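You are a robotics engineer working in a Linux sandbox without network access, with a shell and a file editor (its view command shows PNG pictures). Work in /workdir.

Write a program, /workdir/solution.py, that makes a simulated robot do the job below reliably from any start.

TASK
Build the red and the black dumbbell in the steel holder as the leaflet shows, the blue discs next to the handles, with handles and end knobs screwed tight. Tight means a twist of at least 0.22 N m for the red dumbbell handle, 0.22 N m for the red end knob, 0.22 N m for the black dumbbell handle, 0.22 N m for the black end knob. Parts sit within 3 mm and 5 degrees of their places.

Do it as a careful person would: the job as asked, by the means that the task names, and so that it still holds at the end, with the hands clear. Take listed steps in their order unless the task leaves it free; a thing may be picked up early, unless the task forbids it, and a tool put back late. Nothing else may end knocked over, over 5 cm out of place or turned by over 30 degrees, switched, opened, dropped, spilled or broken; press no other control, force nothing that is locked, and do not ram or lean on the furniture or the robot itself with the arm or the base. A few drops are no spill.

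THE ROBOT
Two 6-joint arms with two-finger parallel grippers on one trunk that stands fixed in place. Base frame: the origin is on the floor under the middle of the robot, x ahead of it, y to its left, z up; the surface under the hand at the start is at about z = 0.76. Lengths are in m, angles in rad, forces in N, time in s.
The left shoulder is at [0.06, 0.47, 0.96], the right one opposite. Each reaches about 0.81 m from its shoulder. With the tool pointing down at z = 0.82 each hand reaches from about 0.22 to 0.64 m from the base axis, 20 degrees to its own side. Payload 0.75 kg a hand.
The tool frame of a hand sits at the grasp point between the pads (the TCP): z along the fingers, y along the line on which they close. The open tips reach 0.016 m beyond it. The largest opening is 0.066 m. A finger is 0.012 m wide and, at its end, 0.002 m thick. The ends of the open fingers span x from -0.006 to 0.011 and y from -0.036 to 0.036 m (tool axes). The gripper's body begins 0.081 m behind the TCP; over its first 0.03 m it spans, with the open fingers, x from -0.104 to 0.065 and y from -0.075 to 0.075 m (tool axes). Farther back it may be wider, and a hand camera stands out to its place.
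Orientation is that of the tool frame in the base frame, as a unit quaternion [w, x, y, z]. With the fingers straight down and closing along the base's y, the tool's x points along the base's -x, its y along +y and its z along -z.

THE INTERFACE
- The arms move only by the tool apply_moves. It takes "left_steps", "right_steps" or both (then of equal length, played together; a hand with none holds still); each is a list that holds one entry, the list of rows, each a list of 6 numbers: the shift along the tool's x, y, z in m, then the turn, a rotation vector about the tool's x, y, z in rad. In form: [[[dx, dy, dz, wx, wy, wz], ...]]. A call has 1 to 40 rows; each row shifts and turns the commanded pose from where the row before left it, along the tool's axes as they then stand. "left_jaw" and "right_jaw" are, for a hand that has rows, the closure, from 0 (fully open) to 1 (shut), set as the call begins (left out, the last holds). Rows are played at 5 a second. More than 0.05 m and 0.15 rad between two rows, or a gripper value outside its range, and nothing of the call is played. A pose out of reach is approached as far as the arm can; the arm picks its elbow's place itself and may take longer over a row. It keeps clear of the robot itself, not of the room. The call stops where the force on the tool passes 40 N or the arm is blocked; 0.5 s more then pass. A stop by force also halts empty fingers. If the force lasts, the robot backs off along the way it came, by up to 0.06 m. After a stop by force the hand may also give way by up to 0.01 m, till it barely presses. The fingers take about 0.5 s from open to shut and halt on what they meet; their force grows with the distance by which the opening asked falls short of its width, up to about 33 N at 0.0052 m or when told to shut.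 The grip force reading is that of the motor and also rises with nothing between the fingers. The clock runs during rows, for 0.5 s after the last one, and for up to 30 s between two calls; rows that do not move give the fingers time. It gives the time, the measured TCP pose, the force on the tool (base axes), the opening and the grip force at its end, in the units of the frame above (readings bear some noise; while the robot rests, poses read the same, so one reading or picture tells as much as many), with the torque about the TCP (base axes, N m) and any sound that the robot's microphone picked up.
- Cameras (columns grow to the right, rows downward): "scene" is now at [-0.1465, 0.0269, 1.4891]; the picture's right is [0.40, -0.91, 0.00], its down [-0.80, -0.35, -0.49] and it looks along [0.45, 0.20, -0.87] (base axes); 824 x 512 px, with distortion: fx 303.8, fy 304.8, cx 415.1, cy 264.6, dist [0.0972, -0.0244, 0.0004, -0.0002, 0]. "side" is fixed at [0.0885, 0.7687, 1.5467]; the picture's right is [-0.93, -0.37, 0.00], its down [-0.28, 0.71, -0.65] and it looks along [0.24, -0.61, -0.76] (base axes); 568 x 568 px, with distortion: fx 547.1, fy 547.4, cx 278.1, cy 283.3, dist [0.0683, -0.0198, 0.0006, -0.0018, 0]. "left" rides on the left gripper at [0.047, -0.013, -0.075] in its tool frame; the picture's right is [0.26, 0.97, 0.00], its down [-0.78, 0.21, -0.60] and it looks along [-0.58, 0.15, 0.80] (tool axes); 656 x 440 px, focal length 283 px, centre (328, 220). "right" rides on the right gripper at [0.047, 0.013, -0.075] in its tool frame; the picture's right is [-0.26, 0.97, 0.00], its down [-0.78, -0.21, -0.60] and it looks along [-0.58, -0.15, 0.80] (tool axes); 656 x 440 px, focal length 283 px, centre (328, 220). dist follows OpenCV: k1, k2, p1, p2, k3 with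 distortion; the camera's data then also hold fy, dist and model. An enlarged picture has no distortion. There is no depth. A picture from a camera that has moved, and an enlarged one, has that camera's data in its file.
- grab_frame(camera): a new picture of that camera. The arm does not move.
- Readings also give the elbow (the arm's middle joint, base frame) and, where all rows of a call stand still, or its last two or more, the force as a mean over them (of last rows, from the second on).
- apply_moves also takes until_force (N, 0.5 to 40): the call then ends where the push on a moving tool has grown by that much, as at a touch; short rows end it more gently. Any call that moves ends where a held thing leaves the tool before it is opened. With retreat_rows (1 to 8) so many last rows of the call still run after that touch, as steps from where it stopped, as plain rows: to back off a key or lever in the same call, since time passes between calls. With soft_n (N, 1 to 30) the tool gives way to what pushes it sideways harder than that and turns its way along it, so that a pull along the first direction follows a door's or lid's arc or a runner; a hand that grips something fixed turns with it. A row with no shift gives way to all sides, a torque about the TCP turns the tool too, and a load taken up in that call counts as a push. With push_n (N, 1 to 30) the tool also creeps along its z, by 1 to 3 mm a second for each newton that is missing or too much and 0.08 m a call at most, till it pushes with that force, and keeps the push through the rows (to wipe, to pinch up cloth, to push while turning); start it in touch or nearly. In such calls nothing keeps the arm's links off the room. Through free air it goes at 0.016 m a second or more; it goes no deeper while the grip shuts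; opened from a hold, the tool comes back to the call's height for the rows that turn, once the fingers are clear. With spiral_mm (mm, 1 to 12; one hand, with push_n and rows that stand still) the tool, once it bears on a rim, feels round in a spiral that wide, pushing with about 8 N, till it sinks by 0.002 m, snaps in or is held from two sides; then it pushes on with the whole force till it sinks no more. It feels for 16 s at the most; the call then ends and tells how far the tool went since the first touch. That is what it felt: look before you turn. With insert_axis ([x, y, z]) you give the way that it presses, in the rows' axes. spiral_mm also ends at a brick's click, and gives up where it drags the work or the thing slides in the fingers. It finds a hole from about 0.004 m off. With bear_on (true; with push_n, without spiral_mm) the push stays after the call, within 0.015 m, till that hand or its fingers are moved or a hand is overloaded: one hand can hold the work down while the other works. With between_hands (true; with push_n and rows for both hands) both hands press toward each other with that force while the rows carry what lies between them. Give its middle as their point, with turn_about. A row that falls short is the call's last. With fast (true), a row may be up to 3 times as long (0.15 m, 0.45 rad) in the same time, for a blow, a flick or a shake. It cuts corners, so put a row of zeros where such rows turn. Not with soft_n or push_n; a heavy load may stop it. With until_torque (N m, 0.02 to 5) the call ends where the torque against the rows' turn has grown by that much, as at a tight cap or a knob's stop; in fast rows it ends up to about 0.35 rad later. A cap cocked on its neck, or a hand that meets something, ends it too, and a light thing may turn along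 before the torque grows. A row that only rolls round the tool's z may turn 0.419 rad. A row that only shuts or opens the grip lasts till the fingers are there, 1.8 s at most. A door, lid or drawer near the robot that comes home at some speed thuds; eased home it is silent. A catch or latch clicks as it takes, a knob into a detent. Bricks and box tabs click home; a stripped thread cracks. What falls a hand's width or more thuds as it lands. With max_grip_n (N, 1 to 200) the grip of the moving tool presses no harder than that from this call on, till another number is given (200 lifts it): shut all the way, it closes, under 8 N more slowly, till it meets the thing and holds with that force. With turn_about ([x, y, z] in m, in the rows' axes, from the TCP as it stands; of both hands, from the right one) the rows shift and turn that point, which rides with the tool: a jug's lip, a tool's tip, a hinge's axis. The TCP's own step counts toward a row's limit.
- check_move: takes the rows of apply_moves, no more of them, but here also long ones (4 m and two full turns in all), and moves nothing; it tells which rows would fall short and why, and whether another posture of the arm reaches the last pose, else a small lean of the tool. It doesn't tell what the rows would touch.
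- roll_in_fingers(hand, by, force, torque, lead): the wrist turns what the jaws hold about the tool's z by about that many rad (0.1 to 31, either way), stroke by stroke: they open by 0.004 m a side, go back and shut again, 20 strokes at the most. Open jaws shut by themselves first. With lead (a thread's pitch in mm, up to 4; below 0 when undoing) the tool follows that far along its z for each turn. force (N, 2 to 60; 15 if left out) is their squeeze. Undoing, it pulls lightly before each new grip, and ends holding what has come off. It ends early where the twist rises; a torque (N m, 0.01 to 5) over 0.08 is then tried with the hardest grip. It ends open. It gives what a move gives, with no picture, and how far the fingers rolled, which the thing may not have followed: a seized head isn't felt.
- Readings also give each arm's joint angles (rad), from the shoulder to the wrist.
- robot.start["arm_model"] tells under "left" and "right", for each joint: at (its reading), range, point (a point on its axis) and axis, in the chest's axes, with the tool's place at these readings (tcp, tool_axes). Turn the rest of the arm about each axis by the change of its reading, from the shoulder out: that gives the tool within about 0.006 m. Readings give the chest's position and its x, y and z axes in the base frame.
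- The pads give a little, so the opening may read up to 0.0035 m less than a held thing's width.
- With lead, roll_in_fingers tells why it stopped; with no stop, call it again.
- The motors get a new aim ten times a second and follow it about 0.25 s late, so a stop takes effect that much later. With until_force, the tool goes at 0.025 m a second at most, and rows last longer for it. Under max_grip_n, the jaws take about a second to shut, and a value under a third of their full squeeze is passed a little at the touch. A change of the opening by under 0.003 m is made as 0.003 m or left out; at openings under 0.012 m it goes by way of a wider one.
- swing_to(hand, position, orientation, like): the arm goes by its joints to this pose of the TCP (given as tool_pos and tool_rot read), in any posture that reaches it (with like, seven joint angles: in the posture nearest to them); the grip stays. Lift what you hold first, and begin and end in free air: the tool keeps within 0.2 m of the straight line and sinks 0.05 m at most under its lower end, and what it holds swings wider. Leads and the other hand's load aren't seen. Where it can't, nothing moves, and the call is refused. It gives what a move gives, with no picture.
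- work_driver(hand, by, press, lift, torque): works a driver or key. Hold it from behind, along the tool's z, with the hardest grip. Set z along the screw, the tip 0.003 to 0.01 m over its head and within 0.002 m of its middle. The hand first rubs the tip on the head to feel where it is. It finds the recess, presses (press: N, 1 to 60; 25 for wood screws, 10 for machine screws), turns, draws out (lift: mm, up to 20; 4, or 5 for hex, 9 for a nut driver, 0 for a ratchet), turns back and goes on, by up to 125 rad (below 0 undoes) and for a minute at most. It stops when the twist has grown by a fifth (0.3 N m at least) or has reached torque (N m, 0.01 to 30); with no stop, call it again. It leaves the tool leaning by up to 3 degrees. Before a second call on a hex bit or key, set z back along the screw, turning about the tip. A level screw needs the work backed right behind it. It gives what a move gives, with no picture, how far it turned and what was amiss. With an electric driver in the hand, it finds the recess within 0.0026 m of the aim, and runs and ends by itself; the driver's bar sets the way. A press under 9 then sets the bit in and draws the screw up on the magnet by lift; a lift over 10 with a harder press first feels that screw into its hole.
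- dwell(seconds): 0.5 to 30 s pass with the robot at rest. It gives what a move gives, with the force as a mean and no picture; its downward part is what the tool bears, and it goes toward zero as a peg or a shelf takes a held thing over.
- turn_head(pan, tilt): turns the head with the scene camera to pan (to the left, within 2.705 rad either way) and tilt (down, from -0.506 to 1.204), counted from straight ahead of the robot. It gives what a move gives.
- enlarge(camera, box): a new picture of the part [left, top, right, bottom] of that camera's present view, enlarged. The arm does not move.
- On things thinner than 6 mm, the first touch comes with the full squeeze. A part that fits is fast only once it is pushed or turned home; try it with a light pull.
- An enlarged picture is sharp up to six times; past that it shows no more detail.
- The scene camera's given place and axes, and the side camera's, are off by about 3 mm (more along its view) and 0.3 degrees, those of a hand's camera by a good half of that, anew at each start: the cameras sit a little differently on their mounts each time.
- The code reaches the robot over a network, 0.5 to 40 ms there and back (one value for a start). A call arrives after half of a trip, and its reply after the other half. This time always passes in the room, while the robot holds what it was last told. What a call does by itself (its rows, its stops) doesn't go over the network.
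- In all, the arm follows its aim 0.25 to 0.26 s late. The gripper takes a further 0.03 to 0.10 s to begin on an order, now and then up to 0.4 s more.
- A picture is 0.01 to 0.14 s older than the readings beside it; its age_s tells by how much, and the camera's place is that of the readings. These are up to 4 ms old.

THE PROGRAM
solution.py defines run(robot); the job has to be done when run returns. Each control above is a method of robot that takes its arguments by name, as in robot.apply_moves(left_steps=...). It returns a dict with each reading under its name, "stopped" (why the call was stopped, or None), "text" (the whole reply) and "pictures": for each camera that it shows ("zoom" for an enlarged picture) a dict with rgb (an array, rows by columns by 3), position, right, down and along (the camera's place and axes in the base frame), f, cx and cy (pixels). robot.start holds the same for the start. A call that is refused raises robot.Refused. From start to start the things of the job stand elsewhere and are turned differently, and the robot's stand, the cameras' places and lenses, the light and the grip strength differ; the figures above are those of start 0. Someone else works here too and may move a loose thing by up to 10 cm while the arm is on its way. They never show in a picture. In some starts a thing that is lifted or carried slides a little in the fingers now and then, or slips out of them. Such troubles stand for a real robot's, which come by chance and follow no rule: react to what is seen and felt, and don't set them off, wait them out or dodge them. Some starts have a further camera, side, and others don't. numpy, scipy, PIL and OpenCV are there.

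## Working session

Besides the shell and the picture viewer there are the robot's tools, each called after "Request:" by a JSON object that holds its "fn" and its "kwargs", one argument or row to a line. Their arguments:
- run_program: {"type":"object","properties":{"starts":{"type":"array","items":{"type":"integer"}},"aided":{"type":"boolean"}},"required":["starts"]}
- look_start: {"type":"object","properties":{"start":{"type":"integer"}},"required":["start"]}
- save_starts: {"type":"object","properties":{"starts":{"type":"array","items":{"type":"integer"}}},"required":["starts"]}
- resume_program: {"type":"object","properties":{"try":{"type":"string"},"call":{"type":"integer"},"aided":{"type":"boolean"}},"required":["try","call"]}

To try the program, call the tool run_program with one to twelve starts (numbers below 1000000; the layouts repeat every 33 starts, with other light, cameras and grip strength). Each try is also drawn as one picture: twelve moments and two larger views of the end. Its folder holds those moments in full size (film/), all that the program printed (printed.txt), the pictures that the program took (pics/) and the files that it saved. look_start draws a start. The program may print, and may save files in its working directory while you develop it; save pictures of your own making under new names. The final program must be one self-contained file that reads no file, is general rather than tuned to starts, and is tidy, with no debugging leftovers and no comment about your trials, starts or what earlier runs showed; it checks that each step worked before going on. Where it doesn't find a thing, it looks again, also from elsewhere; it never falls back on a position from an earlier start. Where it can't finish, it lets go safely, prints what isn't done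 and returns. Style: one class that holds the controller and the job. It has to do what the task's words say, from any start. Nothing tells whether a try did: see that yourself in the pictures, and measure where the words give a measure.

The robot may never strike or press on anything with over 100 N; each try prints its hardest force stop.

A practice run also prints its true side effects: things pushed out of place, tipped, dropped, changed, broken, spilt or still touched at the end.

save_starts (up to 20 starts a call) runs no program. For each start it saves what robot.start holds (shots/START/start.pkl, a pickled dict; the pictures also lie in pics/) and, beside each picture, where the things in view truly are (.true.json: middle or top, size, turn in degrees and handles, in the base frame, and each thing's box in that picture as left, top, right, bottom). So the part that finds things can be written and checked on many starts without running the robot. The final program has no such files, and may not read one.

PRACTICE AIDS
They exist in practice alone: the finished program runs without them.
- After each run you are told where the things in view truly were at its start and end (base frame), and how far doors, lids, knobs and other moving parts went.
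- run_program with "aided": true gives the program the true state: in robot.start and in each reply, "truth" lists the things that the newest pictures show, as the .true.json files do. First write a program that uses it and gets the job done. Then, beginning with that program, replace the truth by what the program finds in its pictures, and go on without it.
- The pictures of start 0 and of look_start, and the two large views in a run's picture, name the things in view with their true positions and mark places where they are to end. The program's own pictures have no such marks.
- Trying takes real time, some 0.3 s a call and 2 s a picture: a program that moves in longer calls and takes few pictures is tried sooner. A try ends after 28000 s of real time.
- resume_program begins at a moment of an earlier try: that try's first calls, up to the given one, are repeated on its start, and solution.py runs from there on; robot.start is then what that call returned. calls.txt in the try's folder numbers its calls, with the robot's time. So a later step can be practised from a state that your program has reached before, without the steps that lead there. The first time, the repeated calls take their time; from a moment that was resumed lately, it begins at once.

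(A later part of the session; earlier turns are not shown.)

```bash
cd /workdir; sed -n 420,850p dev/main.py
```

```text
                        + 20 * max(0.2 - reach.min(), 0) + 2 * max(0.85 + frames[:, 2, 2].max(), 0))
                if cost < best[0]:
                    best = (cost, first, last, list(zip(points, frames)))
        _, first, last, poses = best
        rise = list(zip(*self.line(arm, (start, axes), (first, axes), 0.02)))
        descent = list(zip(*self.line(arm, (last, frame), (pos, frame), 0.02)))
        self.follow(arm, rise + poses + descent)
        self.settle(arm)

    def park(self, arm):
        if not arm.parked:
            pos = arm.shoulder + [0.24, 0.13 * np.sign(arm.shoulder[1]), 0.14]
            if self.parts:
                self.travel(arm, pos, tool_frame(0))
            else:
                start, axes = self.pose(arm)
                self.glide(arm, np.r_[start[:2], max(start[2], pos[2])], axes, 0.03)
                self.glide(arm, pos, tool_frame(0), 0.04)
            arm.parked = True

    def strain(self, arm, point, rise, frames, obstacles):
        """For each attitude of the tool, the cost of having its pinch at a point and up to `rise` above.

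        It grows near the end of the reach, near obstacles and the table, and with the wrist straight or bent hard."""
        cost, body = 0, np.vstack([corners(*box) for box in GRIPPER[:2]])
        for height in (0, rise):
            positions = point + UP * height - frames @ PINCH
            excess = self.overreach(arm, positions, frames)
            room = np.minimum(self.clearance(arm, positions, frames, obstacles), positions[:, 2] + (frames[:, 2] @ body.T).min(1) - TABLE)
            bend = np.arccos(np.clip((self.forearm(arm, positions, frames)[1] * frames[..., 2]).sum(1) / FOREARM, -1, 1))
            cost = (cost + 1000 * np.maximum(excess, 0) + 20 * np.maximum(excess + 0.015, 0)
                    + 3000 * np.maximum(0.018 - room, 0) ** 2 + 30 * np.maximum(abs(bend - 1.2) - 0.85, 0))
        return cost

    def posture(self, arm, point, rise, lean, obstacles, yaws=None):
        """The best of these yaws, or of all, for the tool to have its pinch at a point; with its cost."""
        bearing = self.bearing(arm, point)
        rolls = np.radians(np.arange(-150, 151, 15)) if yaws is None else wrap(np.asarray(yaws) - bearing)
        frames = np.array([tool_frame(bearing + roll, lean) for roll in rolls])
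        cost = (self.strain(arm, point, rise, frames, obstacles) + 0.1 * abs(rolls) + abs(lean) + 6 * lean ** 2
                + 100 * (abs(rolls) > ROLL_RANGE - abs(lean) / 3))
        return Record(arm=arm, cost=cost.min(), yaw=bearing + rolls[cost.argmin()], lean=lean)

    def station(self, arm, place, distance, roll, lean=0.0):
        """Takes the hand's camera to about this distance over a place, or higher where something is in the way."""
        frame = tool_frame(self.bearing(arm, place) + roll, lean)
        pos = place - frame @ [0.047 - 0.3 * distance, 0, distance - 0.075]
        while self.clearance(arm, *self.within_reach(arm, pos, frame), self.obstacles())[0] < 0.03 and pos[2] < 1.1:
            pos = pos + UP * 0.03
        self.travel(arm, pos, frame)

    # ---------------------------------------------------------------- seeing

    def look(self, camera, around=None, width=None):
        """A picture with its camera; enlarged to `width` pixels round a pixel if these are given."""
        if around is None:
            picture = self.robot.grab_frame(camera=camera)['pictures'][camera]
        else:
            full = np.array(self.robot.start['pictures'][camera]['rgb'].shape[1::-1])
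            size = np.round(full * min(width / full[0], 1))
            corner = np.clip(np.round(around - size / 2), 0, full - size)
            box = [int(v) for v in (*corner, *(corner + size))]
            picture = self.robot.enlarge(camera=camera, box=box)['pictures']['zoom']
        view = self.new_view(picture)
        if camera in self.arms:
            arm = self.arms[camera]
            view.q, view.gap = self.joints(arm), self.gap(arm)
            pos, frame, _ = self.chain(arm, view.q)
            view.mount = np.c_[frame.T @ view.axes, frame.T @ (view.pos - pos)]
            arm.mounts.append(view.mount)
            if around is None:
                arm.camera = Record(mount=view.mount, f=view.f, centre=view.centre, size=view.clear.shape)
            self.hide_fingers(self.on_tool(arm, view), view.gap)
            view = self.in_room(arm, view)
        return view

    def new_view(self, picture):
        rgb = picture['rgb']
        smooth = cv2.GaussianBlur(rgb, (0, 0), 0.7)
        hue, saturation, value = cv2.cvtColor(smooth, cv2.COLOR_RGB2HSV).astype(int).transpose(2, 0, 1)
        light = np.percentile(value, 80)
        wood = (hue > 11) & (hue < 27) & (saturation > 45) & (saturation < 125) & (value > 0.5 * light)
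        warmth = (smooth[..., 0] - smooth[..., 2].astype(float)) / (smooth.sum(2) + 1)
        wood_warmth, wood_saturation = (np.median(warmth[wood]), np.median(saturation[wood])) if wood.mean() > 0.05 else (0.12, 85)
        masks = dict(yellow=(hue > 17) & (hue < 36) & (saturation > wood_saturation + 55) & (value > 55),
                     green=(hue > 48) & (hue < 85) & (saturation > 85) & (value > 30),
                     blue=(hue > 100) & (hue < 122) & (saturation > 105) & (value > 45),
                     red=((hue < 7) | (hue > 168)) & (saturation > 105) & (value > 35),
                     black=np.clip(np.log(0.75 * light / (value + 1)), 0, 1.2) * (saturation < 90),
                     steel=(warmth < wood_warmth - 0.06) & (saturation < 90))
        return Record(image=rgb.astype(np.float32), masks={k: m.astype(np.float32) for k, m in dict(masks, wood=wood).items()},
                      clear=np.ones(rgb.shape[:2], np.float32), f=picture['f'], pos=np.array(picture['position']),
                      centre=np.array([picture['cx'], picture['cy']]) - 0.5,
                      axes=orthonormal(np.stack([picture['right'], picture['down'], picture['along']], 1)))

    def on_tool(self, arm, view, fit=None, mount=None):
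        """A hand camera's view in the tool's frame."""
        fit, mount = arm.fit if fit is None else fit, np.mean(arm.mounts, 0) if mount is None else mount
        return Record(**{**vars(view), 'pos': mount[:, 3] + fit[12:15], 'axes': rot(fit[15:18]) @ mount[:, :3]})

    def in_room(self, arm, view, fit=None):
        """A hand camera's view in the base frame."""
        view, (pos, frame) = self.on_tool(arm, view, fit, view.mount), self.pose(arm, view.q, fit)
        view.pos, view.axes = pos + frame @ view.pos, frame @ view.axes
        return view

    def close_up(self, arm, point, size):
        """An enlarged picture by the hand's camera, `size` metres wide, round a point."""
        camera = self.in_room(arm, Record(**vars(arm.camera), q=self.joints(arm)))
        width = camera.f * size / max((point - camera.pos) @ camera.axes[:, 2], 0.05)
        return self.look(arm.name, project(camera, point), max(width, 110))

    def hide(self, view, points, layer=None):
        """Blanks the part of a picture that a convex thing covers."""
        cv2.fillConvexPoly(view.clear if layer is None else layer, cv2.convexHull(project(view, points).astype(np.int32)), 0.0)

    def hide_fingers(self, view, gap):
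        finger = np.vstack([corners((-0.002, 0, 0.016), (0.008, 0.003, 0.016)), corners((-0.012, 0, -0.04), (0.027, 0.025, -0.04))])
        for side in (-1, 1):
            self.hide(view, (finger + [0, gap / 2, 0]) * [1, side, 1])

    def hide_column(self, view, pos, frame, radius, low, high):
        self.hide(view, lathe([(radius, low), (radius, high)], 16) @ frame.T + pos)

    def search(self, view, shape, colour, places, frames):
        """Scores a shape that rests at many places: its colour should fill its outline and stop there.

        Gives (score, origin, frame) for the best poses that differ."""
        mask, rows = view.masks[colour], [np.zeros(13)]
        blurred, angles = cv2.blur(mask, (9, 9)), np.arange(16) * np.pi / 8
        for frame in frames:
            points = shape.body[::3 if len(shape.body) > 24 else 1] @ frame.T
            origins = places + resting(shape, frame)
            origins = origins[sample(blurred, project(view, origins + points.mean(0))[None])[0] > 0.25]
            if len(origins) == 0:
                continue
            pixels = project(view, origins[:, None] + points)
            extreme = (pixels @ np.array([np.cos(angles), np.sin(angles)])).argmax(1)
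            vertices = np.take_along_axis(pixels, extreme[..., None], 1)
            sides = np.roll(vertices, -1, 1) - vertices
            lengths = norm(sides, axis=2) + 1e-9
            margin = 0.005 * view.f / norm(origins - view.pos, axis=1)[:, None, None]
            outward = sides[..., ::-1] * [1, -1] / lengths[..., None] * margin
            score = 0
            for share in (1 / 6, 1 / 2, 5 / 6):
                rim = vertices + sides * share
                score = score + (sample(mask, rim - outward * 0.6) + sample(mask, rim - outward * 1.6)
                                 - sample(mask, rim + outward * 0.6) - sample(mask, rim + outward * 1.6)) / 6
            rows.append(np.c_[(score * lengths).sum(1) / lengths.sum(1), origins, np.tile(frame.ravel(), (len(origins), 1))])
        rows, peaks = np.vstack(rows), []
        while rows[:, 0].max() > 0.25 and len(peaks) < 10:
            best = rows[rows[:, 0].argmax()].copy()
            peaks.append((best[0], best[1:4], best[4:].reshape(3, 3)))
            rows[np.hypot(norm(rows[:, 1:4] - best[1:4], axis=1), 0.1 * norm(rows[:, 6::3] - best[6::3], axis=1)) < 0.03, 0] = 0
        return peaks

    def edges(self, view, pixels, normals, reach, colour):
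        """Seeks the edge along each normal; with a colour, only where that colour ends."""
        steps = np.arange(-np.ceil(reach) - 3, np.ceil(reach) + 3.1, 0.5)
        lines = pixels[:, None] + normals[:, None] * steps[:, None]
        profile = sample(view.image, lines)
        if colour not in (None, 'black'):
            profile -= profile.mean(2, keepdims=True)
        strength = norm(profile[:, 7:-5] - profile[:, 5:-7], axis=2)
        valid = strength > 3
        if colour:
            inside = sample(view.masks[colour], lines)
            valid &= inside[:, 1:-11] - inside[:, 11:-1] > (0.3 if colour == 'black' else 0.5)
        best, row = np.clip((strength * valid).argmax(1), 1, strength.shape[1] - 2), np.arange(len(pixels))
        before, peak, after = strength[row, best - 1], strength[row, best], strength[row, best + 1]
        offset = steps[6:-6][best] + np.clip((before - after) / (before - 2 * peak + after - 1e-6) / 4, -0.5, 0.5)
        visible = (sample(view.clear, lines) > 0.5).all(1)
        return pixels + normals * offset[:, None], valid[row, best] & visible, visible

    def contour(self, view, shape, points, pos, frame, count):
        """Evenly spread points on a ring or on a body's outline, with their outward normals in the picture.

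        Those that the shape itself hides are left out."""
        pixels = project(view, points @ frame.T + pos)
        is_ring = np.ptp(points[:, 2]) == 0
        first = np.arange(len(points)) if is_ring else cv2.convexHull(pixels.astype(np.float32), returnPoints=False)[:, 0]
        second = np.roll(first, -1)
        sides = pixels[second] - pixels[first]
        lengths = norm(sides, axis=1) + 1e-9
        normals = sides[:, ::-1] * [1, -1] / lengths[:, None]
        normals *= np.sign(((pixels[first] - pixels.mean(0)) * normals).sum(1))[:, None]
        ends = np.cumsum(lengths)
        marks = (np.arange(count) + 0.5) / count * ends[-1]
        side = np.searchsorted(ends, marks)
        share = ((ends[side] - marks) / lengths[side])[:, None]
        points, normals = points[first[side]] * share + points[second[side]] * (1 - share), normals[side]
        if not shape.solid:
            return points, normals
        sight = (view.pos - pos) @ frame - points
        rays = points[:, None] + sight[:, None] / norm(sight, axis=1)[:, None, None] * np.linspace(0.03, 0.44, 60)[:, None] ** 2
        radii, heights = np.transpose(shape.solid)
        seen = (norm(rays[..., :2], axis=2) > np.interp(rays[..., 2], heights, radii, 0, 0) - 0.0003).all(1)
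        return points[seen], normals[seen]

    def curves(self, shape, colour, fine):
        """The edges of a shape to look for: points, how many samples, and the colour inside.

        Without a colour every edge counts; with one, the rings join in once the fit is fine."""
        further = shape.rings + shape.details if colour is None else shape.rings if fine else []
        return [(shape.body, 96, colour)] * (shape.body is not None) + [(points, 36, None) for points in further]

    def track(self, view, shape, colour, pos, frame, spread, reach, pivot=0.0):
        """Fits a shape to the edges within `reach` of it. `spread` tells how far it may shift, and turn
        about the point on its axis at the height `pivot`.

        The support of the result is the share of its visible edges that are found in the picture."""
        pivot, change = UP * pivot, np.zeros(6)
        scale = view.f / max(((pos + frame @ pivot) - view.pos) @ view.axes[:, 2], 0.03)

        def moved(change):
            turned = rot(change[3:] * spread[3:]) @ frame
            return pos + frame @ pivot + change[:3] * spread[:3] - turned @ pivot, turned

        def misses(change):
            place, turned = moved(change)
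            return ((project(view, points @ turned.T + place) - pixels) * normals).sum(1)

        for distance in (reach, reach * 0.6, reach * 0.3, 0.001, 0.0005) if colour else (reach, reach * 0.6):
            (place, turned), matches, in_sight = moved(change), [(np.zeros((0, 3)), np.zeros((0, 2)), np.zeros((0, 2)))], 0
            for curve, count, inside in self.curves(shape, colour, distance <= 0.001):
                points, normals = self.contour(view, shape, curve, place, turned, count)
                if len(points) == 0:
                    continue
                pixels, good, visible = self.edges(view, project(view, points @ turned.T + place), normals,
                                                   max(distance * scale, 1.5), inside)
                matches.append((points[good], pixels[good], normals[good]))
                in_sight += visible.sum()
            points, pixels, normals = (np.vstack(column) for column in zip(*matches))
            if len(points) < 16:
                return Record(pos=pos, frame=frame, support=0.0)
            softness = max(0.6, distance * scale / 6)
            change = least_squares(lambda c: np.r_[np.arcsinh(misses(c) / softness), c], change, loss='soft_l1', max_nfev=15).x
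        close = abs(misses(change)) < max(1.0, (0.0003 if colour else 0.00015) * scale)
        place, turned = moved(change)
        return Record(pos=place, frame=turned, support=close.sum() / max(in_sight, 40),
                      points=points[close], pixels=pixels[close], normals=normals[close])

    def sweep(self, view, shape, pos, frame, shifts, turns, blur, spread, pivot=0.0):
        """Tries all these shifts and turns of a shape against the edges of a close-up, and refines the best.

        The score of the result tells how well the picture's edges run along the shape's, from 0 to 1;
        its evidence grows with every edge that is there and falls with every one that is not."""
        sigma = max(blur * view.f / ((pos - view.pos) @ view.axes[:, 2]), 0.8)
        smooth = cv2.GaussianBlur(view.image, (0, 0), sigma)
        right, down = (cv2.Sobel(smooth, cv2.CV_32F, *order) * sigma / 8 for order in ((1, 0), (0, 1)))
        weight = view.clear / ((right ** 2 + down ** 2).sum(2) + 3)
        grain = np.dstack([(right ** 2 - down ** 2).sum(2) * weight, 2 * (right * down).sum(2) * weight, view.clear])

        def scores(pos, frame, shifts):
            found = [self.contour(view, shape, curve, pos, frame, count) for curve, count, _ in self.curves(shape, None, True)]
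            points, (x, y) = np.vstack([points for points, _ in found]), np.vstack([normals for _, normals in found]).T
            values = sample(grain, project(view, points @ frame.T + pos + shifts[:, None]))
            total, count = values[..., 0] @ (x * x - y * y) + values[..., 1] @ (2 * x * y), np.maximum(values[..., 2].sum(1), 0.4 * len(x))
            return total / count, total - 0.4 * count

        best = (-np.inf, pos, frame)
        for turn in turns:
            turned = rot(turn) @ frame
            place = pos + (frame - turned)[:, 2] * pivot
            score = scores(place, turned, shifts)[0]
            best = max(best, (score.max(), place + shifts[score.argmax()], turned), key=lambda tried: tried[0])
        fit = self.track(view, shape, None, best[1], best[2], spread, 2 * blur, pivot)
        fit.score, fit.evidence = np.ravel(scores(fit.pos, fit.frame, np.zeros((1, 3))))
        return fit

    # ---------------------------------------------------------------- survey and calibration

    def overview(self, attempt=0):
        """The head camera's picture of the work, with both arms out of the way."""
        for arm in self.arms.values():
            self.park(arm)
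        self.reply = self.robot.turn_head(pan=0.05 + 0.2 * np.sin(2 * attempt), tilt=0.9)
        picture = self.robot.grab_frame(camera='scene')['pictures']['scene']
        return self.look('scene', project(self.new_view(picture), np.array([0.42, 0.04, TABLE])), 420 + 60 * attempt)

    def table_grid(self, z, step, depth=0.2):
        return [0.425, 0.05, z] + lattice((depth, step), (0.65, step), (0, 1))

    def spot_holder(self, view):
        frames = [rot(UP * yaw) for yaw in np.radians(np.arange(0, 180, 7.5))]
        fits = [self.track(view, HOLDER, 'steel', place, frame, np.array([0.01, 0.01, 0, 0, 0, 0.1]), 0.008)
                for _, place, frame in self.search(view, HOLDER, 'steel', self.table_grid(TABLE, 0.007), frames)[:5]]
        return max((fit for fit in fits if fit.support > 0.45), key=lambda fit: fit.support, default=None)

    def spot_bare_table(self, view):
        """Places on the table with nothing but wood around them."""
        places = self.table_grid(TABLE, 0.025)
        wood = sample(view.masks['wood'], project(view, places[:, None] + lathe([(r, 0) for r in (0.01, 0.025, 0.04, 0.05)], 24)))
        return list(places[wood.mean(1) > 0.98])

    def spot(self, view, kind, colour, places, frames=ATTITUDES[:1], spread=STANDING):
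        """All that looks like a part of this kind and colour, the likeliest first."""
        shape, found = KINDS[kind], []
        for score, place, frame in self.search(view, shape, colour, places, frames):
            away = (place - view.pos) * [1, 1, 0] / norm((place - view.pos)[:2])
            fits = [self.track(view, shape, colour, place + away * shift, frame @ rot(UP * spin), spread, 0.005, shape.shoulder / 2)
                    for spin in ((0, np.pi / 6) if kind in ('end', 'knob') else (0,))
                    for shift in ((-0.007, 0, 0.007, 0.014) if kind == 'handle' else (0,))]
            fit = max(fits, key=lambda fit: fit.support)
            fit.score = (score + 3 * fit.support) / 4
            if fit.score > 0.5:
                found.append(fit)
        return sorted(found, key=lambda fit: -fit.score)

    def rod_contrast(self, view, pos):
        """How much stands out over a hexagon: an end has a rod there, a knob has nothing."""
        across = np.cross(UP, pos - view.pos)
        points = pos + UP * np.linspace(0.03, 0.085, 20)[:, None, None] + np.linspace(-0.008, 0.008, 13)[:, None] * across / norm(across)
        return abs(np.diff(sample(view.image, project(view, points)), axis=1)).mean()

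    def identify(self, view):
        """Names the eighteen parts in an overview; gives nothing unless all are seen."""
        parts, middles, grid = [], {}, self.table_grid(TRAY, 0.0041)

        def add(kind, colour, owner, fit):
            name = f'{kind} disc of the {owner} dumbbell' if kind in DISCS else f'{colour} {kind}'
            parts.append(Record(name=name, kind=kind, shape=KINDS[kind], colour=colour, owner=owner, pos=fit.pos,
                                frame=fit.frame, slot=fit.pos, lost=False, mounted=False))

        discs = {colour: self.spot(view, colour, colour, grid)[:4] for colour in DISCS}
        if any(len(fits) < 4 for fits in discs.values()):
            return []
        for colour in self.towers:
            handles, hexagons = ([fit for fit in self.spot(view, kind, colour, grid)
                                  if min(norm(fit.pos - disc.pos) for fits in discs.values() for disc in fits) < 0.2]
                                 for kind in ('handle', 'knob'))
            if len(handles) < 1 or len(hexagons) < 2:
                return []
            knob, end = sorted(hexagons[:2], key=lambda fit: self.rod_contrast(view, fit.pos))
            for kind, fit in (('end', end), ('handle', handles[0]), ('knob', knob)):
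                add(kind, colour, colour, fit)
            middles[colour] = (end.pos + handles[0].pos + knob.pos) / 3
        for colour, fits in discs.items():
            fits.sort(key=lambda fit: fit.pos @ (middles['black'] - middles['red']))
            for owner, fit in zip(('red', 'red', 'black', 'black'), fits):
                add(colour, colour, owner, fit)
        return parts

    def survey(self):
        for attempt in range(4):
            view = self.overview(attempt)
            self.holder = self.spot_holder(view)
            self.parts = self.identify(view) if self.holder else []
            if self.parts:
                self.bare_table = self.spot_bare_table(view)
                return
        raise RuntimeError('the holder and the eighteen parts were not all found')

    def review(self):
        """Looks the table over again, and follows the holder if it has been moved."""
        for attempt in range(3):
            view = self.overview(attempt)
            self.bare_table, found = self.spot_bare_table(view), self.spot_holder(view)
            if found:
                break
        if found and norm(found.pos - self.holder.pos) > 0.008:
            if found.frame[:, 0] @ self.holder.frame[:, 0] < 0:
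                found.frame = found.frame @ rot(UP * np.pi)
            turn = found.frame @ self.holder.frame.T
            for part in (part for part in self.parts if part.mounted):
                part.pos, part.frame = found.pos + turn @ (part.pos - self.holder.pos), turn @ part.frame
            self.holder = found

    def sight_discs(self, arm, view, discs):
        """Finds the discs in a hand camera's picture, which may point some degrees off."""
        view, blobs = self.in_room(arm, view), []
        for colour in DISCS:
            _, _, stats, centres = cv2.connectedComponentsWithStats(view.masks[colour].astype(np.uint8))
            blobs += [(colour, centre) for stat, centre in zip(stats[1:], centres[1:]) if 200 < stat[4] < 9000]
        discs = [disc for disc in discs if (disc.pos - view.pos) @ view.axes[:, 2] > 0.08]
        pairs = [(disc, centre, centre - project(view, disc.pos + UP * disc.shape.height / 2))
                 for disc in discs for colour, centre in blobs if colour == disc.colour]
        pairs = [pair for pair in pairs if norm(pair[2]) < 65]
        groups = [[other for other in pairs if norm(other[2] - pair[2]) < 16] for pair in pairs]
        group = max(groups, key=len, default=[])

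        def shifted(change):
            return Record(**{**vars(view), 'pos': view.pos + change[:3] * 0.006, 'axes': rot(change[3:] * 0.05) @ view.axes})

        if len(group) >= 3:
            points = np.array([disc.pos + UP * disc.shape.height / 2 for disc, _, _ in group])
            centres = np.array([centre for _, centre, _ in group])
            view = shifted(least_squares(lambda c: np.r_[(project(shifted(c), points) - centres).ravel() / 2, c],
                                         np.zeros(6), loss='soft_l1').x)
        fits = [(disc, self.track(view, disc.shape, disc.colour, disc.pos, np.eye(3), np.array([0.005, 0.005, 0.004, 0, 0, 0]), 0.007))
                for disc in discs if sample(view.clear, project(view, disc.pos)[None, None]).item() > 0.5]
        return [(disc, fit) for disc, fit in fits if fit.support > 0.7 and len(fit.points) > 50]

    def sight_fingertips(self, arm, view):
        """The inner edges of the fingertips in a picture; they tell where the camera sits on the tool."""
        seen, matches = self.on_tool(arm, view), []
        seen.clear = np.ones_like(seen.clear)
        for side in (-1, 1):
            points = np.array([[x, side * (view.gap / 2 - 0.0002), 0.016] for x in np.linspace(0, 0.006, 5)])
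            pixels = project(seen, points)
            along = (pixels[-1] - pixels[0]) / norm(pixels[-1] - pixels[0])
            normals = np.tile(side * along[::-1] * [1, -1], (len(points), 1))
            pixels, good, _ = self.edges(seen, pixels, normals, 12, 'black')
            good &= sample(view.masks['black'], (pixels + normals * np.arange(4, 16)[:, None, None])).max(0) < 0.3
            matches.append((points[good], pixels[good], normals[good]))
        return [np.vstack(column) for column in zip(*matches)]

    def adjust(self, arm, sightings, discs):
        """Fits the arm's errors to all the edges that its camera has seen; gives the usual miss in pixels.

        The discs' places, and how far each colour's outline seems shrunk, are fitted along with them."""
        index = {id(disc): i for i, disc in enumerate(discs)}

        def misses(x):
            fit, shrinks, shifts = x[:18] * FIT_SPREAD, 0.4 + 0.3 * x[18:21], x[21:].reshape(-1, 2) * 0.002
            rows = []
            for view, seen, (points, pixels, normals) in sightings:
                rows.append(((project(self.on_tool(arm, view, fit), points) - pixels) * normals).sum(1))
                view = self.in_room(arm, view, fit)
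                for disc, match in seen:
                    at = match.points[::4] + disc.pos + np.r_[shifts[index[id(disc)]], 0]
                    rows.append(((project(view, at) - match.pixels[::4]) * match.normals[::4]).sum(1)
                                - shrinks[DISCS.index(disc.colour)])
            return np.r_[np.concatenate(rows) / 0.5, x]

        start = np.r_[arm.fit / FIT_SPREAD, np.zeros(3 + 2 * len(discs))]
        result = least_squares(misses, start, loss='soft_l1', max_nfev=25)
        arm.fit = result.x[:18] * FIT_SPREAD
        return np.median(abs(result.fun)) * 0.5

    def calibrate(self, arm):
```

```bash
cd /workdir; sed -n 850,1130p dev/main.py
```

```text
    def calibrate(self, arm):
        """Looks at the discs from several postures and learns where the tool truly is."""
        discs = [part for part in self.parts if part.kind in DISCS]
        own = np.mean(sorted((disc.pos for disc in discs), key=lambda p: norm(p - arm.shoulder))[:6], axis=0)
        shared = min((disc.pos for disc in discs), key=lambda p: max(norm(p - a.shoulder) for a in self.arms.values()))
        stations = [(own, 0.36, 0, 0), (own, 0.38, 1.7, 0.2), (own, 0.35, -1.9, -0.2), ((own + shared) / 2, 0.38, -1.5, 0),
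                    (shared, 0.25, -2.6, 0), (shared, 0.22, -0.9, 0), (shared, 0.33, 0.3, 0.3), ((own + shared) / 2, 0.37, 1.6, 0),
                    (own, 0.35, 2.7, 0), (own - [0.04, 0, 0], 0.22, 2.0, 0)]
        sightings = []
        for place, distance, roll, lean in stations:
            self.station(arm, place, distance, roll, lean)
            view = self.look(arm.name)
            sightings.append((view, self.sight_discs(arm, view, discs), self.sight_fingertips(arm, view)))
            if len(sightings) in (1, 3):
                self.adjust(arm, sightings, discs)
        self.adjust(arm, sightings, discs)
        sightings = [(view, self.sight_discs(arm, view, discs), tips) for view, _, tips in sightings]
        if self.adjust(arm, sightings, discs) > 0.5 or sum(len(seen) > 0 for _, seen, _ in sightings) < 5:
            raise RuntimeError(f'the {arm.name} arm could not be calibrated')

    # ---------------------------------------------------------------- planning

    def socket(self, tower):
        """The middle of the floor of a dumbbell's socket."""
        return np.r_[(self.holder.pos + self.holder.frame[:, 0] * tower.side * SOCKET_OFFSET)[:2], SOCKET_FLOOR]

    def seat(self, tower):
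        """Where a dumbbell's next part comes to lie, and how far its rod stands out over that."""
        seat, rise = self.socket(tower), SOCKET_RIM - SOCKET_FLOOR
        for part in tower.parts:
            seat, rise = part.pos + UP * part.shape.shoulder, max(rise, part.shape.height) - part.shape.shoulder
        return seat, rise

    def nearest_arm(self, place):
        return min(self.arms.values(), key=lambda arm: norm(place - arm.shoulder))

    def grip_yaws(self, part):
        """The tool's yaws at which the fingers meet a knob's flats."""
        return heading(part.frame[:, 1]) + HEXAGON if part.kind == 'knob' else None

    def around(self, place):
        """The obstacles but for those in the pile at a place."""
        return self.obstacles([part for part in self.parts if norm((part.pos - place)[:2]) < 0.02])

    def plan(self, arm, part, start, goal, rise):
        """The best way for an arm to pick a part up at one place and to bring it down on another."""
        pinch, ends = UP * part.shape.grip[0], (self.around(start), self.around(goal))
        ways = [(self.posture(arm, start + pinch, 0.03, lean, ends[0], self.grip_yaws(part)),
                 self.posture(arm, goal + pinch, rise + 0.012, lean, ends[1])) for lean in LEANS]
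        grip, drop = min(ways, key=lambda way: way[0].cost + way[1].cost)
        grip.cost += drop.cost
        return grip

    def level_places(self, part, pedestals):
        """Where a part can stand: on the bare table, on a tray between two slots, or on top of a resting disc."""
        places = self.bare_table + [(one.slot + two.slot) / 2 for one, two in combinations(self.parts, 2)
                                    if norm(one.slot - two.slot) < 0.1]
        places += [other.pos + UP * other.shape.height for other in self.parts
                   if pedestals and other.kind in DISCS and other is not part and not other.mounted and not other.lost
                   and tilt_of(other.frame) < 0.03 and other.shape.radius > part.shape.radius - 0.003]
        rows = self.obstacles([part])
        return [place for place in places if (norm(rows[:, :2] - place[:2], axis=1) - rows[:, 3])[rows[:, 2] > place[2] + 0.003].min()
                > part.shape.radius + 0.003]

    def route(self, part, tower):
        """The plan for the first leg of a part's way, and the place of the relay if it takes both arms."""
        seat, rise = self.seat(tower)
        direct = min((self.plan(arm, part, part.pos, seat, rise) for arm in self.arms.values()), key=lambda way: way.cost)
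        options = [(direct.cost, direct, None)]
        for place in self.level_places(part, pedestals=True) if direct.cost > 2 else []:
            if all(norm((place - arm.shoulder)[:2]) < 0.62 for arm in self.arms.values()) and norm(place - part.pos) > 0.03:
                builder = self.nearest_arm(seat)
                onward = self.plan(builder, part, place, seat, rise).cost + 1.5
                for feeder in self.arms.values() if onward < direct.cost else []:
                    first = self.plan(feeder, part, part.pos, place, 0.01)
                    options.append((first.cost + onward, first, place))
        return min(options, key=lambda option: option[0])[1:]

    def choose(self, tower, kind):
        """Of two like discs, the one clear of the handles comes first, and the one that both arms reach last."""
        def rank(part):
            crowded = any(other.kind == 'handle' and 0 < norm(other.pos - part.pos) < 0.1 for other in self.parts)
            return crowded, -max(norm(part.pos - arm.shoulder) for arm in self.arms.values())

        return min((part for part in self.parts if part.kind == kind and part.owner == tower.colour and not part.mounted), key=rank)

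    # ---------------------------------------------------------------- finding a part

    def hover(self, arm, part, pinch, frame):
        """Brings the open hand over a part, where the camera sees it between the fingers."""
        point = part.pos + part.frame[:, 2] * pinch
        top = part.pos[2] + part.frame[2, 2] * part.shape.height
        aside = frame[:, 0] * [1, 1, 0] * (0.03 if part.kind == 'handle' else 0.005)
        self.travel(arm, np.r_[point[:2], max(top + 0.035, point[2] + 0.055)] + aside, frame)

    def refine(self, view, shape, guess, depth, turns):
        """Fits all the edges of a part near a guess: `depth` along the line of sight, and with these turns."""
        sight = guess.pos + guess.frame[:, 2] * shape.shoulder / 2 - view.pos
        side = 0.003 if len(turns) < 20 else 0.001
        shifts = lattice((side, 0.0005), (side, 0.0005), (depth, 0.0015)) @ [[1, 0, 0], [0, 1, 0], sight / sight[2]]
        return self.sweep(view, shape, guess.pos, guess.frame, shifts, turns, 0.0003,
                          np.r_[0.002, 0.002, 0.002, abs(turns).max(0)], shape.shoulder / 2)

    def locate(self, arm, part):
        """Corrects a resting part's place by the hand's camera; the part counts as lost if it is not there."""
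        shape, fallen = part.shape, tilt_of(part.frame) > 0.1
        view = self.close_up(arm, part.pos + part.frame[:, 2] * shape.shoulder * 0.6, 0.14 + shape.shoulder)
        if part.kind == 'end' and part.mounted:
            shape, guesses = Record(**{**vars(shape), 'body': None, 'details': shape.details[2:]}), [part]
        else:
            places = part.pos - resting(shape, part.frame) + lattice((0.024, 0.003), (0.024, 0.003), (0, 1))
            guesses = self.spot(view, part.kind, part.colour, places, [part.frame], FALLEN / 2 if fallen else STANDING)
        part.lost = True
        for guess in guesses[:1]:
            if part.mounted and part.kind in DISCS:
                self.hide_column(view, guess.pos, guess.frame, 0.008, shape.shoulder, 0.07)
            sway = (0.015, 0.015) if part.kind == 'handle' else (0, 1)
            spin = (0.06, 0.03) if part.kind in ('end', 'knob') else (0, 1)
            turns = lattice(*[(0.03, 0.03)] * 3) if fallen else lattice(sway, sway, spin)
            fit = self.refine(view, shape, guess, 0.0045 if part.mounted else 0.009, turns)
            if fit.score > 0.45:
                part.pos, part.frame, part.lost = fit.pos, fit.frame, False
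        if part.lost:
            raise RuntimeError(f'the {part.name} is not where it was expected')

    def strays(self, view, part, places, frames):
        """What looks like a lost part in a picture, apart from the parts whose places are known."""
        for other in self.parts:
            if other.colour == part.colour and not other.lost:
                self.hide(view, (other.shape.body * [1.1, 1.1, 1]) @ other.frame.T + other.pos, view.masks[part.colour])
        view.masks[part.colour] *= view.clear
        return self.spot(view, part.kind, part.colour, places, frames, FALLEN)

    def inspect(self, part, place, roll):
        """Looks closely at a place for a lost part in any attitude; tells whether it is there."""
        arm, shape = self.nearest_arm(place), part.shape
        self.use(arm)
        self.station(arm, place, 0.2 + 0.6 * shape.shoulder, roll)
        view = self.close_up(arm, place, 0.2 + shape.shoulder)
        places = np.r_[place[:2], TRAY + 0.008] + lattice((0.044, 0.004), (0.044, 0.004), (0.01, 0.01))
        fits = []
        for guess in self.strays(view, part, places, ATTITUDES)[:4]:
            flipped = Record(pos=guess.pos + guess.frame[:, 2] * shape.shoulder, frame=guess.frame * [1, -1, -1])
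            ways = [max(guess, flipped, key=lambda way: way.frame[2, 2])] if part.kind in DISCS else [guess, flipped]
            fits += [self.refine(view, shape, way, 0.009, lattice(*[(0.05, 0.05)] * 3)) for way in ways]
        fit = max(fits, key=lambda fit: fit.evidence, default=None)
        if fit and fit.score > 0.55:
            part.pos, part.frame, part.lost = fit.pos, fit.frame, False
        return not part.lost

    def seek(self, part):
        """Finds a lost part: where it was last, then by the head's camera, then by the hands' from above."""
        last = np.r_[part.pos[:2], TRAY + 0.01]
        if self.inspect(part, last, 0):
            return
        outlooks = [None, last, None, *(self.holder.pos + [x, y, 0] for x in (0.1, -0.08) for y in (0.12, -0.12))]
        for attempt, outlook in enumerate(outlooks):
            if outlook is None:
                view = self.overview(attempt)
            else:
                self.use(self.nearest_arm(outlook))
                self.station(self.nearest_arm(outlook), outlook, 0.4, 0)
                view = self.look(self.nearest_arm(outlook).name)
            seen = []
            for fit in self.strays(view, part, self.table_grid(TRAY, 0.006, 0.3), ATTITUDES[:16]):
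                place = fit.pos + fit.frame[:, 2] * part.shape.shoulder / 2
                if 0.18 < norm(place - self.nearest_arm(place).shoulder) < 0.75 and all(norm(place - other) > 0.03 for other in seen):
                    seen.append(place)
            if any(self.inspect(part, place, roll) for place in seen[:3] for roll in (attempt % 3 - 1.0, 2.4)):
                return
        raise RuntimeError(f'the {part.name} is nowhere to be seen')

    # ---------------------------------------------------------------- handling

    def pick(self, way, part, grip, force=200):
        """Grips a part at a height on its axis, and lifts it clear."""
        arm, (pinch, width), frame = way.arm, grip, tool_frame(way.yaw, way.lean)
        self.use(arm)
        for _ in range(3):
            expected = part.pos
            self.hover(arm, part, pinch, frame)
            self.locate(arm, part)
            if norm(part.pos - expected) < 0.008:
                break
        tilt = tilt_of(part.frame)
        if np.sin(tilt) > 0.3:
            frame = tool_frame(way.yaw + wrap(heading(part.frame[:, 2]) - way.yaw, np.pi), way.lean)
        elif part.kind == 'knob':
            frame = tool_frame(way.yaw + wrap(self.grip_yaws(part)[0] - way.yaw, np.pi / 3), way.lean)
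        pos = part.pos + part.frame[:, 2] * pinch - frame @ PINCH
        above = pos + UP * max(part.shape.shoulder - pinch + 0.012, 0.008)
        self.glide(arm, np.r_[pos[:2], self.pose(arm)[0][2]], frame)
        self.glide(arm, above + UP * 0.012, frame)
        self.align(arm, above, frame, 0.0008)
        self.sink(arm, pos[2], 0.002, 0.002)
        pos, frame = self.pose(arm)
        self.shut_hand(arm, force)
        if not -0.0045 < self.gap(arm) - width < (0.008 if part.kind == 'knob' and tilt > 0.1 else 0.002):
            self.felt += [[*(pos + frame @ [0, side * 0.035, 0.016]), 0.002] for side in (-1, 1)]
            raise RuntimeError(f'the {arm.name} hand did not get hold of the {part.name}')
        pos, frame = self.pose(arm)
        arm.held = Record(part=part, pinch=pinch, gap=self.gap(arm), pos=frame.T @ (part.pos - pos), frame=frame.T @ part.frame)
        arm.held.pos[1] = -arm.held.frame[1, 2] * pinch
        self.plumb(arm, pos[2] + 0.035 + pinch * np.sin(tilt))
        self.settle(arm)
        self.felt = []

    def check_hold(self, arm, swing=0.0):
        """Measures how the part sits in the fingers. It may have slid, or swung by up to `swing` about them."""
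        held, shape = arm.held, arm.held.part.shape
        pos, frame = self.pose(arm)
        middle = held.pos + held.frame[:, 2] * shape.shoulder / 2
        view = self.on_tool(arm, self.close_up(arm, pos + frame @ middle, 0.09 + 0.4 * shape.shoulder + 2 * swing * held.pinch))
        sight = (middle - view.pos) * [1, 0, 1] / (middle - view.pos)[2]
        spin, step = 0.06 if held.part.kind == 'end' else 0, 0.04 if held.pinch < 0.02 else 0.02
        for scope in (1, 3):
            shifts = lattice((0.002 * scope, 0.0005), (0.0005, 0.0005), (0.004 * scope, 0.001)) @ [[1, 0, 0], [0, 1, 0], sight]
            turns = [rotvec(rot([0, angle, 0]) @ rot(held.frame[:, 2] * twist))
                     for angle, twist in lattice((2 * step * scope + swing, step), (spin, 0.03))]
            fit = self.sweep(view, shape, held.pos, held.frame, shifts, turns, 0.0003,
                             np.array([0.002, 0.0005, 0.002, 0.01, 0.05, spin]), held.pinch)
            if fit.score > 0.55:
                held.pos, held.frame = fit.pos, fit.frame
                return

    def held_lean(self, arm):
        """The tool's lean at which the held part stands upright, or as nearly as the wrist allows."""
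        return np.clip(np.arctan2(-arm.held.frame[0, 2], -arm.held.frame[2, 2]), -MOST_LEAN, MOST_LEAN)

    def upright(self, arm, yaw):
        """The tool's axes, near this yaw, at which the held part stands upright."""
        frame = tool_frame(yaw, self.held_lean(arm))
        rest = turn_between(frame @ arm.held.frame[:, 2], UP)
        return rot(rest) @ frame if norm(rest) < 0.15 else frame

    def carrying_posture(self, arm, place, rise, yaws=None):
        return self.posture(arm, place + UP * arm.held.pinch, rise, self.held_lean(arm), self.around(place), yaws)

    def lower(self, arm, foot, frame, depth, slack, tolerance):
        """Brings the held part's origin to a point and sinks it; tells whether it went that deep, but for `slack`."""
        pos = foot - frame @ arm.held.pos
        self.glide(arm, pos + UP * 0.012, frame, 0.008)
        self.align(arm, pos, frame, tolerance)
        return self.sink(arm, pos[2] - depth, slack)

    def release(self, arm):
        """Lets the support take the held part's weight, opens, and rises clear of it."""
        held, loaded = arm.held, self.sag(arm, arm.anchor)
        self.command(arm, [arm.aim - loaded * share for share in (0.3, 0.6, 0.9, 0.9)])
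        (pos, frame), part, arm.held = self.pose(arm), held.part, None
        part.pos, part.frame = pos + frame @ held.pos, rot(turn_between(frame @ held.frame[:, 2], UP)) @ frame @ held.frame
        self.open_hand(arm)
        self.withdraw(arm, part)

    def withdraw(self, arm, part):
        self.plumb(arm, max(part.pos[2] + part.shape.height + 0.035, self.pose(arm)[0][2] + 0.01), 0.006)
        self.settle(arm)

    def set_down(self, arm, place=None):
        """Stands the held part on a place, or on the handiest free one."""
        part = arm.held.part
        self.check_hold(arm)
        if place is None:
            here = self.pose(arm)[0]
            places = sorted(self.level_places(part, pedestals=False), key=lambda place: norm(place - here))[:80]
            place = min(places, key=lambda place: self.carrying_posture(arm, place, 0.03).cost + 3 * norm(place - here), default=part.slot)
        yaw = self.carrying_posture(arm, place, 0.03).yaw
        frame = self.upright(arm, yaw)
        self.travel(arm, place + resting(part.shape, frame @ arm.held.frame) + UP * 0.035 - frame @ arm.held.pos, frame)
        self.check_hold(arm)
        frame = self.upright(arm, yaw)
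        self.lower(arm, place + resting(part.shape, frame @ arm.held.frame) + UP * 0.012, frame, 0.013, 0.0025, 0.0015)
        self.release(arm)
        part.pos[2] = place[2]

    def stand_up(self, part):
        """Picks up a part that lies or leans, turns it upright as far as the wrist goes, and sets it down.

        A long part is held lightly near its top at first, so that it swings down by its own weight."""
        (pinch, _), axis, tilt = part.shape.turning_grip, part.frame[:, 2], tilt_of(part.frame)
        point, obstacles, ways = part.pos + axis * pinch, self.obstacles([part]), []
```

```bash
cd /workdir; sed -n 1130,1390p dev/main.py
```

```text
        point, obstacles, ways = part.pos + axis * pinch, self.obstacles([part]), []
        upside_down = tilt > np.pi - 0.3
        for arm in self.arms.values():
            for side, yaw in ((-1, heading(axis)), (1, heading(-axis))):
                for lean in np.linspace(0, MOST_LEAN, 6):
                    way = self.posture(arm, point, 0.035 + pinch * np.sin(tilt), side * lean, obstacles,
                                       self.grip_yaws(part) if upside_down else [yaw])
                    short = max(min(tilt, np.pi / 2) - lean - MOST_LEAN, 0)
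                    way.cost += short * (20 if upside_down else 4) + 0.5 * (side > 0 and pinch > 0.02)
                    ways.append(way)
        way = min(ways, key=lambda way: way.cost)
        arm = way.arm
        self.pick(way, part, part.shape.turning_grip, 10 if pinch > 0.02 else 200)
        if pinch > 0.02:
            self.shut_hand(arm)
            held = arm.held
            swing = turn_between(held.frame[:, 2], UP @ self.pose(arm)[1]) / 2
            frame = rot(swing) @ held.frame
            held.pos, held.frame = held.pos + (held.frame - frame)[:, 2] * pinch, frame
            self.check_hold(arm, norm(swing))
        self.set_down(arm)
        part.lost = True

    # ---------------------------------------------------------------- fitting

    def lookout(self, arm, frame, drop, room):
        """The place beside the held part, `drop` under it, round which the camera has `room` in clear view."""
        held, shape = arm.held, arm.held.part.shape
        view = self.on_tool(arm, arm.camera)
        view.clear = np.ones(view.size, np.float32)
        self.hide_fingers(view, self.gap(arm))
        self.hide_column(view, held.pos, held.frame, shape.radius, 0, shape.shoulder)
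        view.clear[[0, -1]] = view.clear[:, [0, -1]] = 0
        offsets = lattice((0.09, 0.003), (0.09, 0.003), (0, 1)) - UP * drop
        points = held.pos + offsets @ frame
        free = sample(cv2.distanceTransform(view.clear.astype(np.uint8), cv2.DIST_L2, 5), project(view, points)[None])[0]
        depth = (points - view.pos) @ view.axes[:, 2]
        free *= depth ** 2 / norm(points - view.pos, axis=1) / view.f
        return offsets[(np.minimum(free, room) - 0.1 * norm(offsets, axis=1)).argmax()]

    def find_tip(self, arm, expected):
        """The middle of a rod's top, from a close-up."""
        view = self.close_up(arm, expected, 0.04)
        fit = self.sweep(view, ROD_TIP, expected, np.eye(3), lattice((0.012, 0.0003), (0.012, 0.0003), (0, 1)), np.zeros((1, 3)),
                         0.0002, np.array([0.001, 0.001, 0, 0, 0, 0]))
        return fit.pos if fit.score > 0.4 else None

    def sight_tip(self, arm, tip, frame):
        """Holds the part beside and above a rod, and finds the rod's top next to it."""
        for attempt in range(4):
            self.travel(arm, tip - self.lookout(arm, frame, 0.02 + 0.007 * attempt, 0.016) - frame @ arm.held.pos, frame)
            found = self.find_tip(arm, tip)
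            if found is not None:
                if norm(found - tip) < 0.006:
                    return found
                tip = found
        raise RuntimeError('the top of the rod is not where it was')

    def thread(self, arm, tower):
        """Lowers the held disc, handle or knob over the dumbbell's rod. After a miss it aims a little aside."""
        part, (seat, rise) = arm.held.part, self.seat(tower)
        tip, rest = seat + UP * rise, seat[2] + THREADS.get(part.kind, 0)
        self.check_hold(arm)
        yaw = self.carrying_posture(arm, seat, rise + 0.012).yaw
        for offset in ((0, 0), (0, 0), (1, 0), (-1, 0), (0, 1), (0, -1), (0, 0)):
            tip = self.sight_tip(arm, tip, self.upright(arm, yaw))
            self.check_hold(arm)
            frame, slack = self.upright(arm, yaw), 0.006 if part.kind == 'knob' else 0.0035
            if self.lower(arm, tip + UP * 0.004 + rot(UP * yaw) @ [*offset, 0] * 0.001, frame, 0.012, slack, 0.0005):
                break
            self.plumb(arm, (tip - frame @ arm.held.pos)[2] + 0.02)
            self.settle(arm)
        else:
            raise RuntimeError(f'the {part.name} does not go on the rod')
        if part.kind in DISCS:
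            self.plumb(arm, rest - (frame @ arm.held.pos)[2] - 0.001)
        self.release(arm)

    def socket_end(self, arm, tower):
        """Sets the held end into its socket, flats to flats."""
        held = arm.held

        def fitting_frame():
            yaw = heading(self.holder.frame[:, 0]) - heading(self.upright(arm, 0) @ held.frame[:, 0])
            return self.upright(arm, self.carrying_posture(arm, self.socket(tower), 0.03, yaw + HEXAGON).yaw)

        self.check_hold(arm)
        for _ in range(5):
            frame, seat = fitting_frame(), self.socket(tower)
            self.travel(arm, seat - self.lookout(arm, frame, 0.075, 0.04) - frame @ held.pos, frame)
            self.locate_holder(arm)
            if norm(self.socket(tower) - seat) > 0.01:
                continue
            self.check_hold(arm)
            frame, seat = fitting_frame(), self.socket(tower)
            self.travel(arm, seat + UP * 0.05 - frame @ held.pos, frame)
            if self.lower(arm, np.r_[seat[:2], SOCKET_RIM + 0.005], frame, SOCKET_RIM - SOCKET_FLOOR + 0.007, 0.0055, 0.0007):
                return self.release(arm)
            self.plumb(arm, (seat - frame @ held.pos)[2] + 0.04)
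            self.settle(arm)
        raise RuntimeError(f'the {held.part.name} does not go into its socket')

    def locate_holder(self, arm):
        view = self.look(arm.name)
        held, (pos, frame) = arm.held, self.pose(arm)
        self.hide_column(view, pos + frame @ held.pos, frame @ held.frame, 0.026, 0, held.part.shape.shoulder)
        fit = self.track(view, HOLDER, 'steel', self.holder.pos, self.holder.frame, np.array([0.005, 0.005, 0.001, 0, 0, 0.05]), 0.006)
        if fit.support > 0.4:
            self.holder = fit
        else:
            self.review()

    def screw(self, arm, part, seat):
        """Turns a handle or knob that rests on its thread, stroke by stroke, till it stops.

        A slow stroke from a fresh grip then gives it its twist. A far dumbbell is reached with the hand
        leaning, and in shorter strokes."""
        (pinch, width), obstacles = part.shape.turning_grip, self.around(part.pos)
        bearing, height = self.bearing(arm, part.pos), part.pos[2]

        def effort(way):
            half, lean = way
            frames = np.array([tool_frame(bearing + roll, lean) for roll in np.linspace(-half, half, 13)])
            return self.strain(arm, part.pos + UP * pinch, 0.012, frames, obstacles).max() + 1 / half + 2 * abs(lean)

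        def pose_at(roll, turned=0.0):
            frame = tool_frame(bearing + roll, lean)
            foot = np.r_[part.pos[:2], max(height - THREAD_PITCH * turned / (2 * np.pi), seat[2] - 0.001)]
            return foot + UP * pinch - frame @ (PINCH * UP), frame

        half, lean = min(product(HEXAGON[1:] / 2, LEANS), key=effort)
        roll = self.grip_yaws(part)[0] - bearing if part.kind == 'knob' else half
        pos, frame = pose_at(0)
        self.glide(arm, np.r_[pos[:2], self.pose(arm)[0][2]], frame)
        self.glide(arm, pos + UP * 0.012, frame)
        at, resists = 0.0, False
        while height > seat[2] - 0.004:
            start = half + 0.1 - (half + 0.1 - roll) % (np.pi / 3)
            self.follow(arm, map(pose_at, np.linspace(at, start, int(abs(start - at) / 0.13) + 2)))
            self.align(arm, *pose_at(start), 0.0008)
            self.shut_hand(arm)
            if not -0.0045 < self.gap(arm) - width < 0.003:
                raise RuntimeError(f'the {arm.name} hand did not get hold of the {part.name}')
            stroke, pace = (0.5, 0.02) if resists else (start + half, 0.12 if height - seat[2] > 0.0025 else 0.07)
            turns = np.linspace(0, stroke, int(stroke / pace) + 2)[1:]
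            stopped = self.follow(arm, (pose_at(start - turn, turn) for turn in turns), until_torque=TIGHT if resists else 0.2)
            at = roll = wrap(yaw_and_tilt(self.pose(arm)[1])[0] - bearing)
            self.open_hand(arm)
            if stopped and resists:
                return self.withdraw(arm, part)
            height, resists = height - THREAD_PITCH * (start - roll) / (2 * np.pi), bool(stopped)
        raise RuntimeError(f'the {part.name} does not get tight')

    # ---------------------------------------------------------------- the job

    def use(self, arm):
        for other in self.arms.values():
            if other is not arm:
                self.park(other)

    def fetch(self, part, tower):
        """Gets a part into a hand that reaches its dumbbell, by way of the other hand if need be."""
        for _ in range(8):
            if part.lost:
                self.seek(part)
            if tilt_of(part.frame) > 0.1:
                self.stand_up(part)
                continue
            way, place = self.route(part, tower)
            self.pick(way, part, part.shape.grip)
            if place is None:
                return way.arm
            self.set_down(way.arm, place)
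        raise RuntimeError(f'the {part.name} cannot be brought to the holder')

    def confirm(self, arm, part, seat, heights):
        """Looks whether a part is on its dumbbell, at one of these heights over its seat; gives its true one."""
        for height in heights:
            part.pos, part.mounted = np.r_[part.pos[:2], seat[2] + height], True
            self.hover(arm, part, part.shape.grip[0], self.pose(arm)[1])
            with suppress(RuntimeError):
                self.locate(arm, part)
                if norm((part.pos - seat)[:2]) < 0.006 and -0.003 < part.pos[2] - seat[2] < max(heights) + 0.003:
                    return part.pos[2] - seat[2]
        part.mounted, part.lost = False, True
        raise RuntimeError(f'the {part.name} is not on its seat')

    def mount(self, part, tower):
        """Brings a part to its seat and makes it fast, going on from wherever an earlier attempt left it."""
        seat = self.seat(tower)[0]
        arm, thread = self.nearest_arm(seat), THREADS.get(part.kind, 0)
        if norm((part.pos - seat)[:2]) < 0.006:
            self.use(arm)
            with suppress(RuntimeError):
                self.confirm(arm, part, seat, (thread, thread / 2, 0))
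        if not part.mounted:
            arm = self.fetch(part, tower)
            (self.socket_end if part.kind == 'end' else self.thread)(arm, tower)
            seat = self.seat(tower)[0]
            self.confirm(arm, part, seat, (thread,))
        if thread:
            self.screw(arm, part, seat)
            if self.confirm(arm, part, seat, (0, thread / 2, thread)) > 0.0025:
                raise RuntimeError(f'the {part.name} stopped short of its seat')
        tower.parts.append(part)

    def let_go(self):
        """Sets down whatever the hands hold, and takes them out of the way."""
        for arm in sorted(self.arms.values(), key=lambda arm: arm.parked):
            if not arm.parked:
                self.settle(arm)
            if arm.held:
                self.set_down(arm)
            elif self.gap(arm) < 0.06:
                self.open_hand(arm)
            self.park(arm)

    def persist(self, step, *arguments):
        """Does a step; when it goes wrong, clears the hands, looks again and repeats it."""
        for attempt in range(ATTEMPTS):
            try:
                if attempt:
                    self.let_go()
                    if self.parts:
                        self.review()
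                return step(*arguments)
            except RuntimeError as trouble:
                print(f'Trouble: {trouble}.')
                if attempt == ATTEMPTS - 1:
                    raise

    def prepare(self):
        self.survey()
        for arm in self.arms.values():
            self.persist(self.calibrate, arm)
            self.park(arm)
        side = 1 if self.holder.frame[1, 0] > 0 else -1
        self.towers['red'].side, self.towers['black'].side = side, -side

    def build(self):
        try:
            self.prepare()
            for kind in LEAFLET:
                for tower in self.towers.values():
                    self.persist(self.mount, self.choose(tower, kind), tower)
            print('Both dumbbells are built, with handles and knobs tight.')
        except (RuntimeError, self.robot.Refused) as trouble:
            print(f'Giving up: {trouble}.')
            for tower in self.towers.values():
                print(f'Not done on the {tower.colour} dumbbell:', ', '.join(LEAFLET[len(tower.parts):]) or 'nothing')
        for _ in range(3):
            with suppress(RuntimeError, self.robot.Refused):
                return self.let_go()


def run(robot):
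    DumbbellBuilder(robot).build()
```

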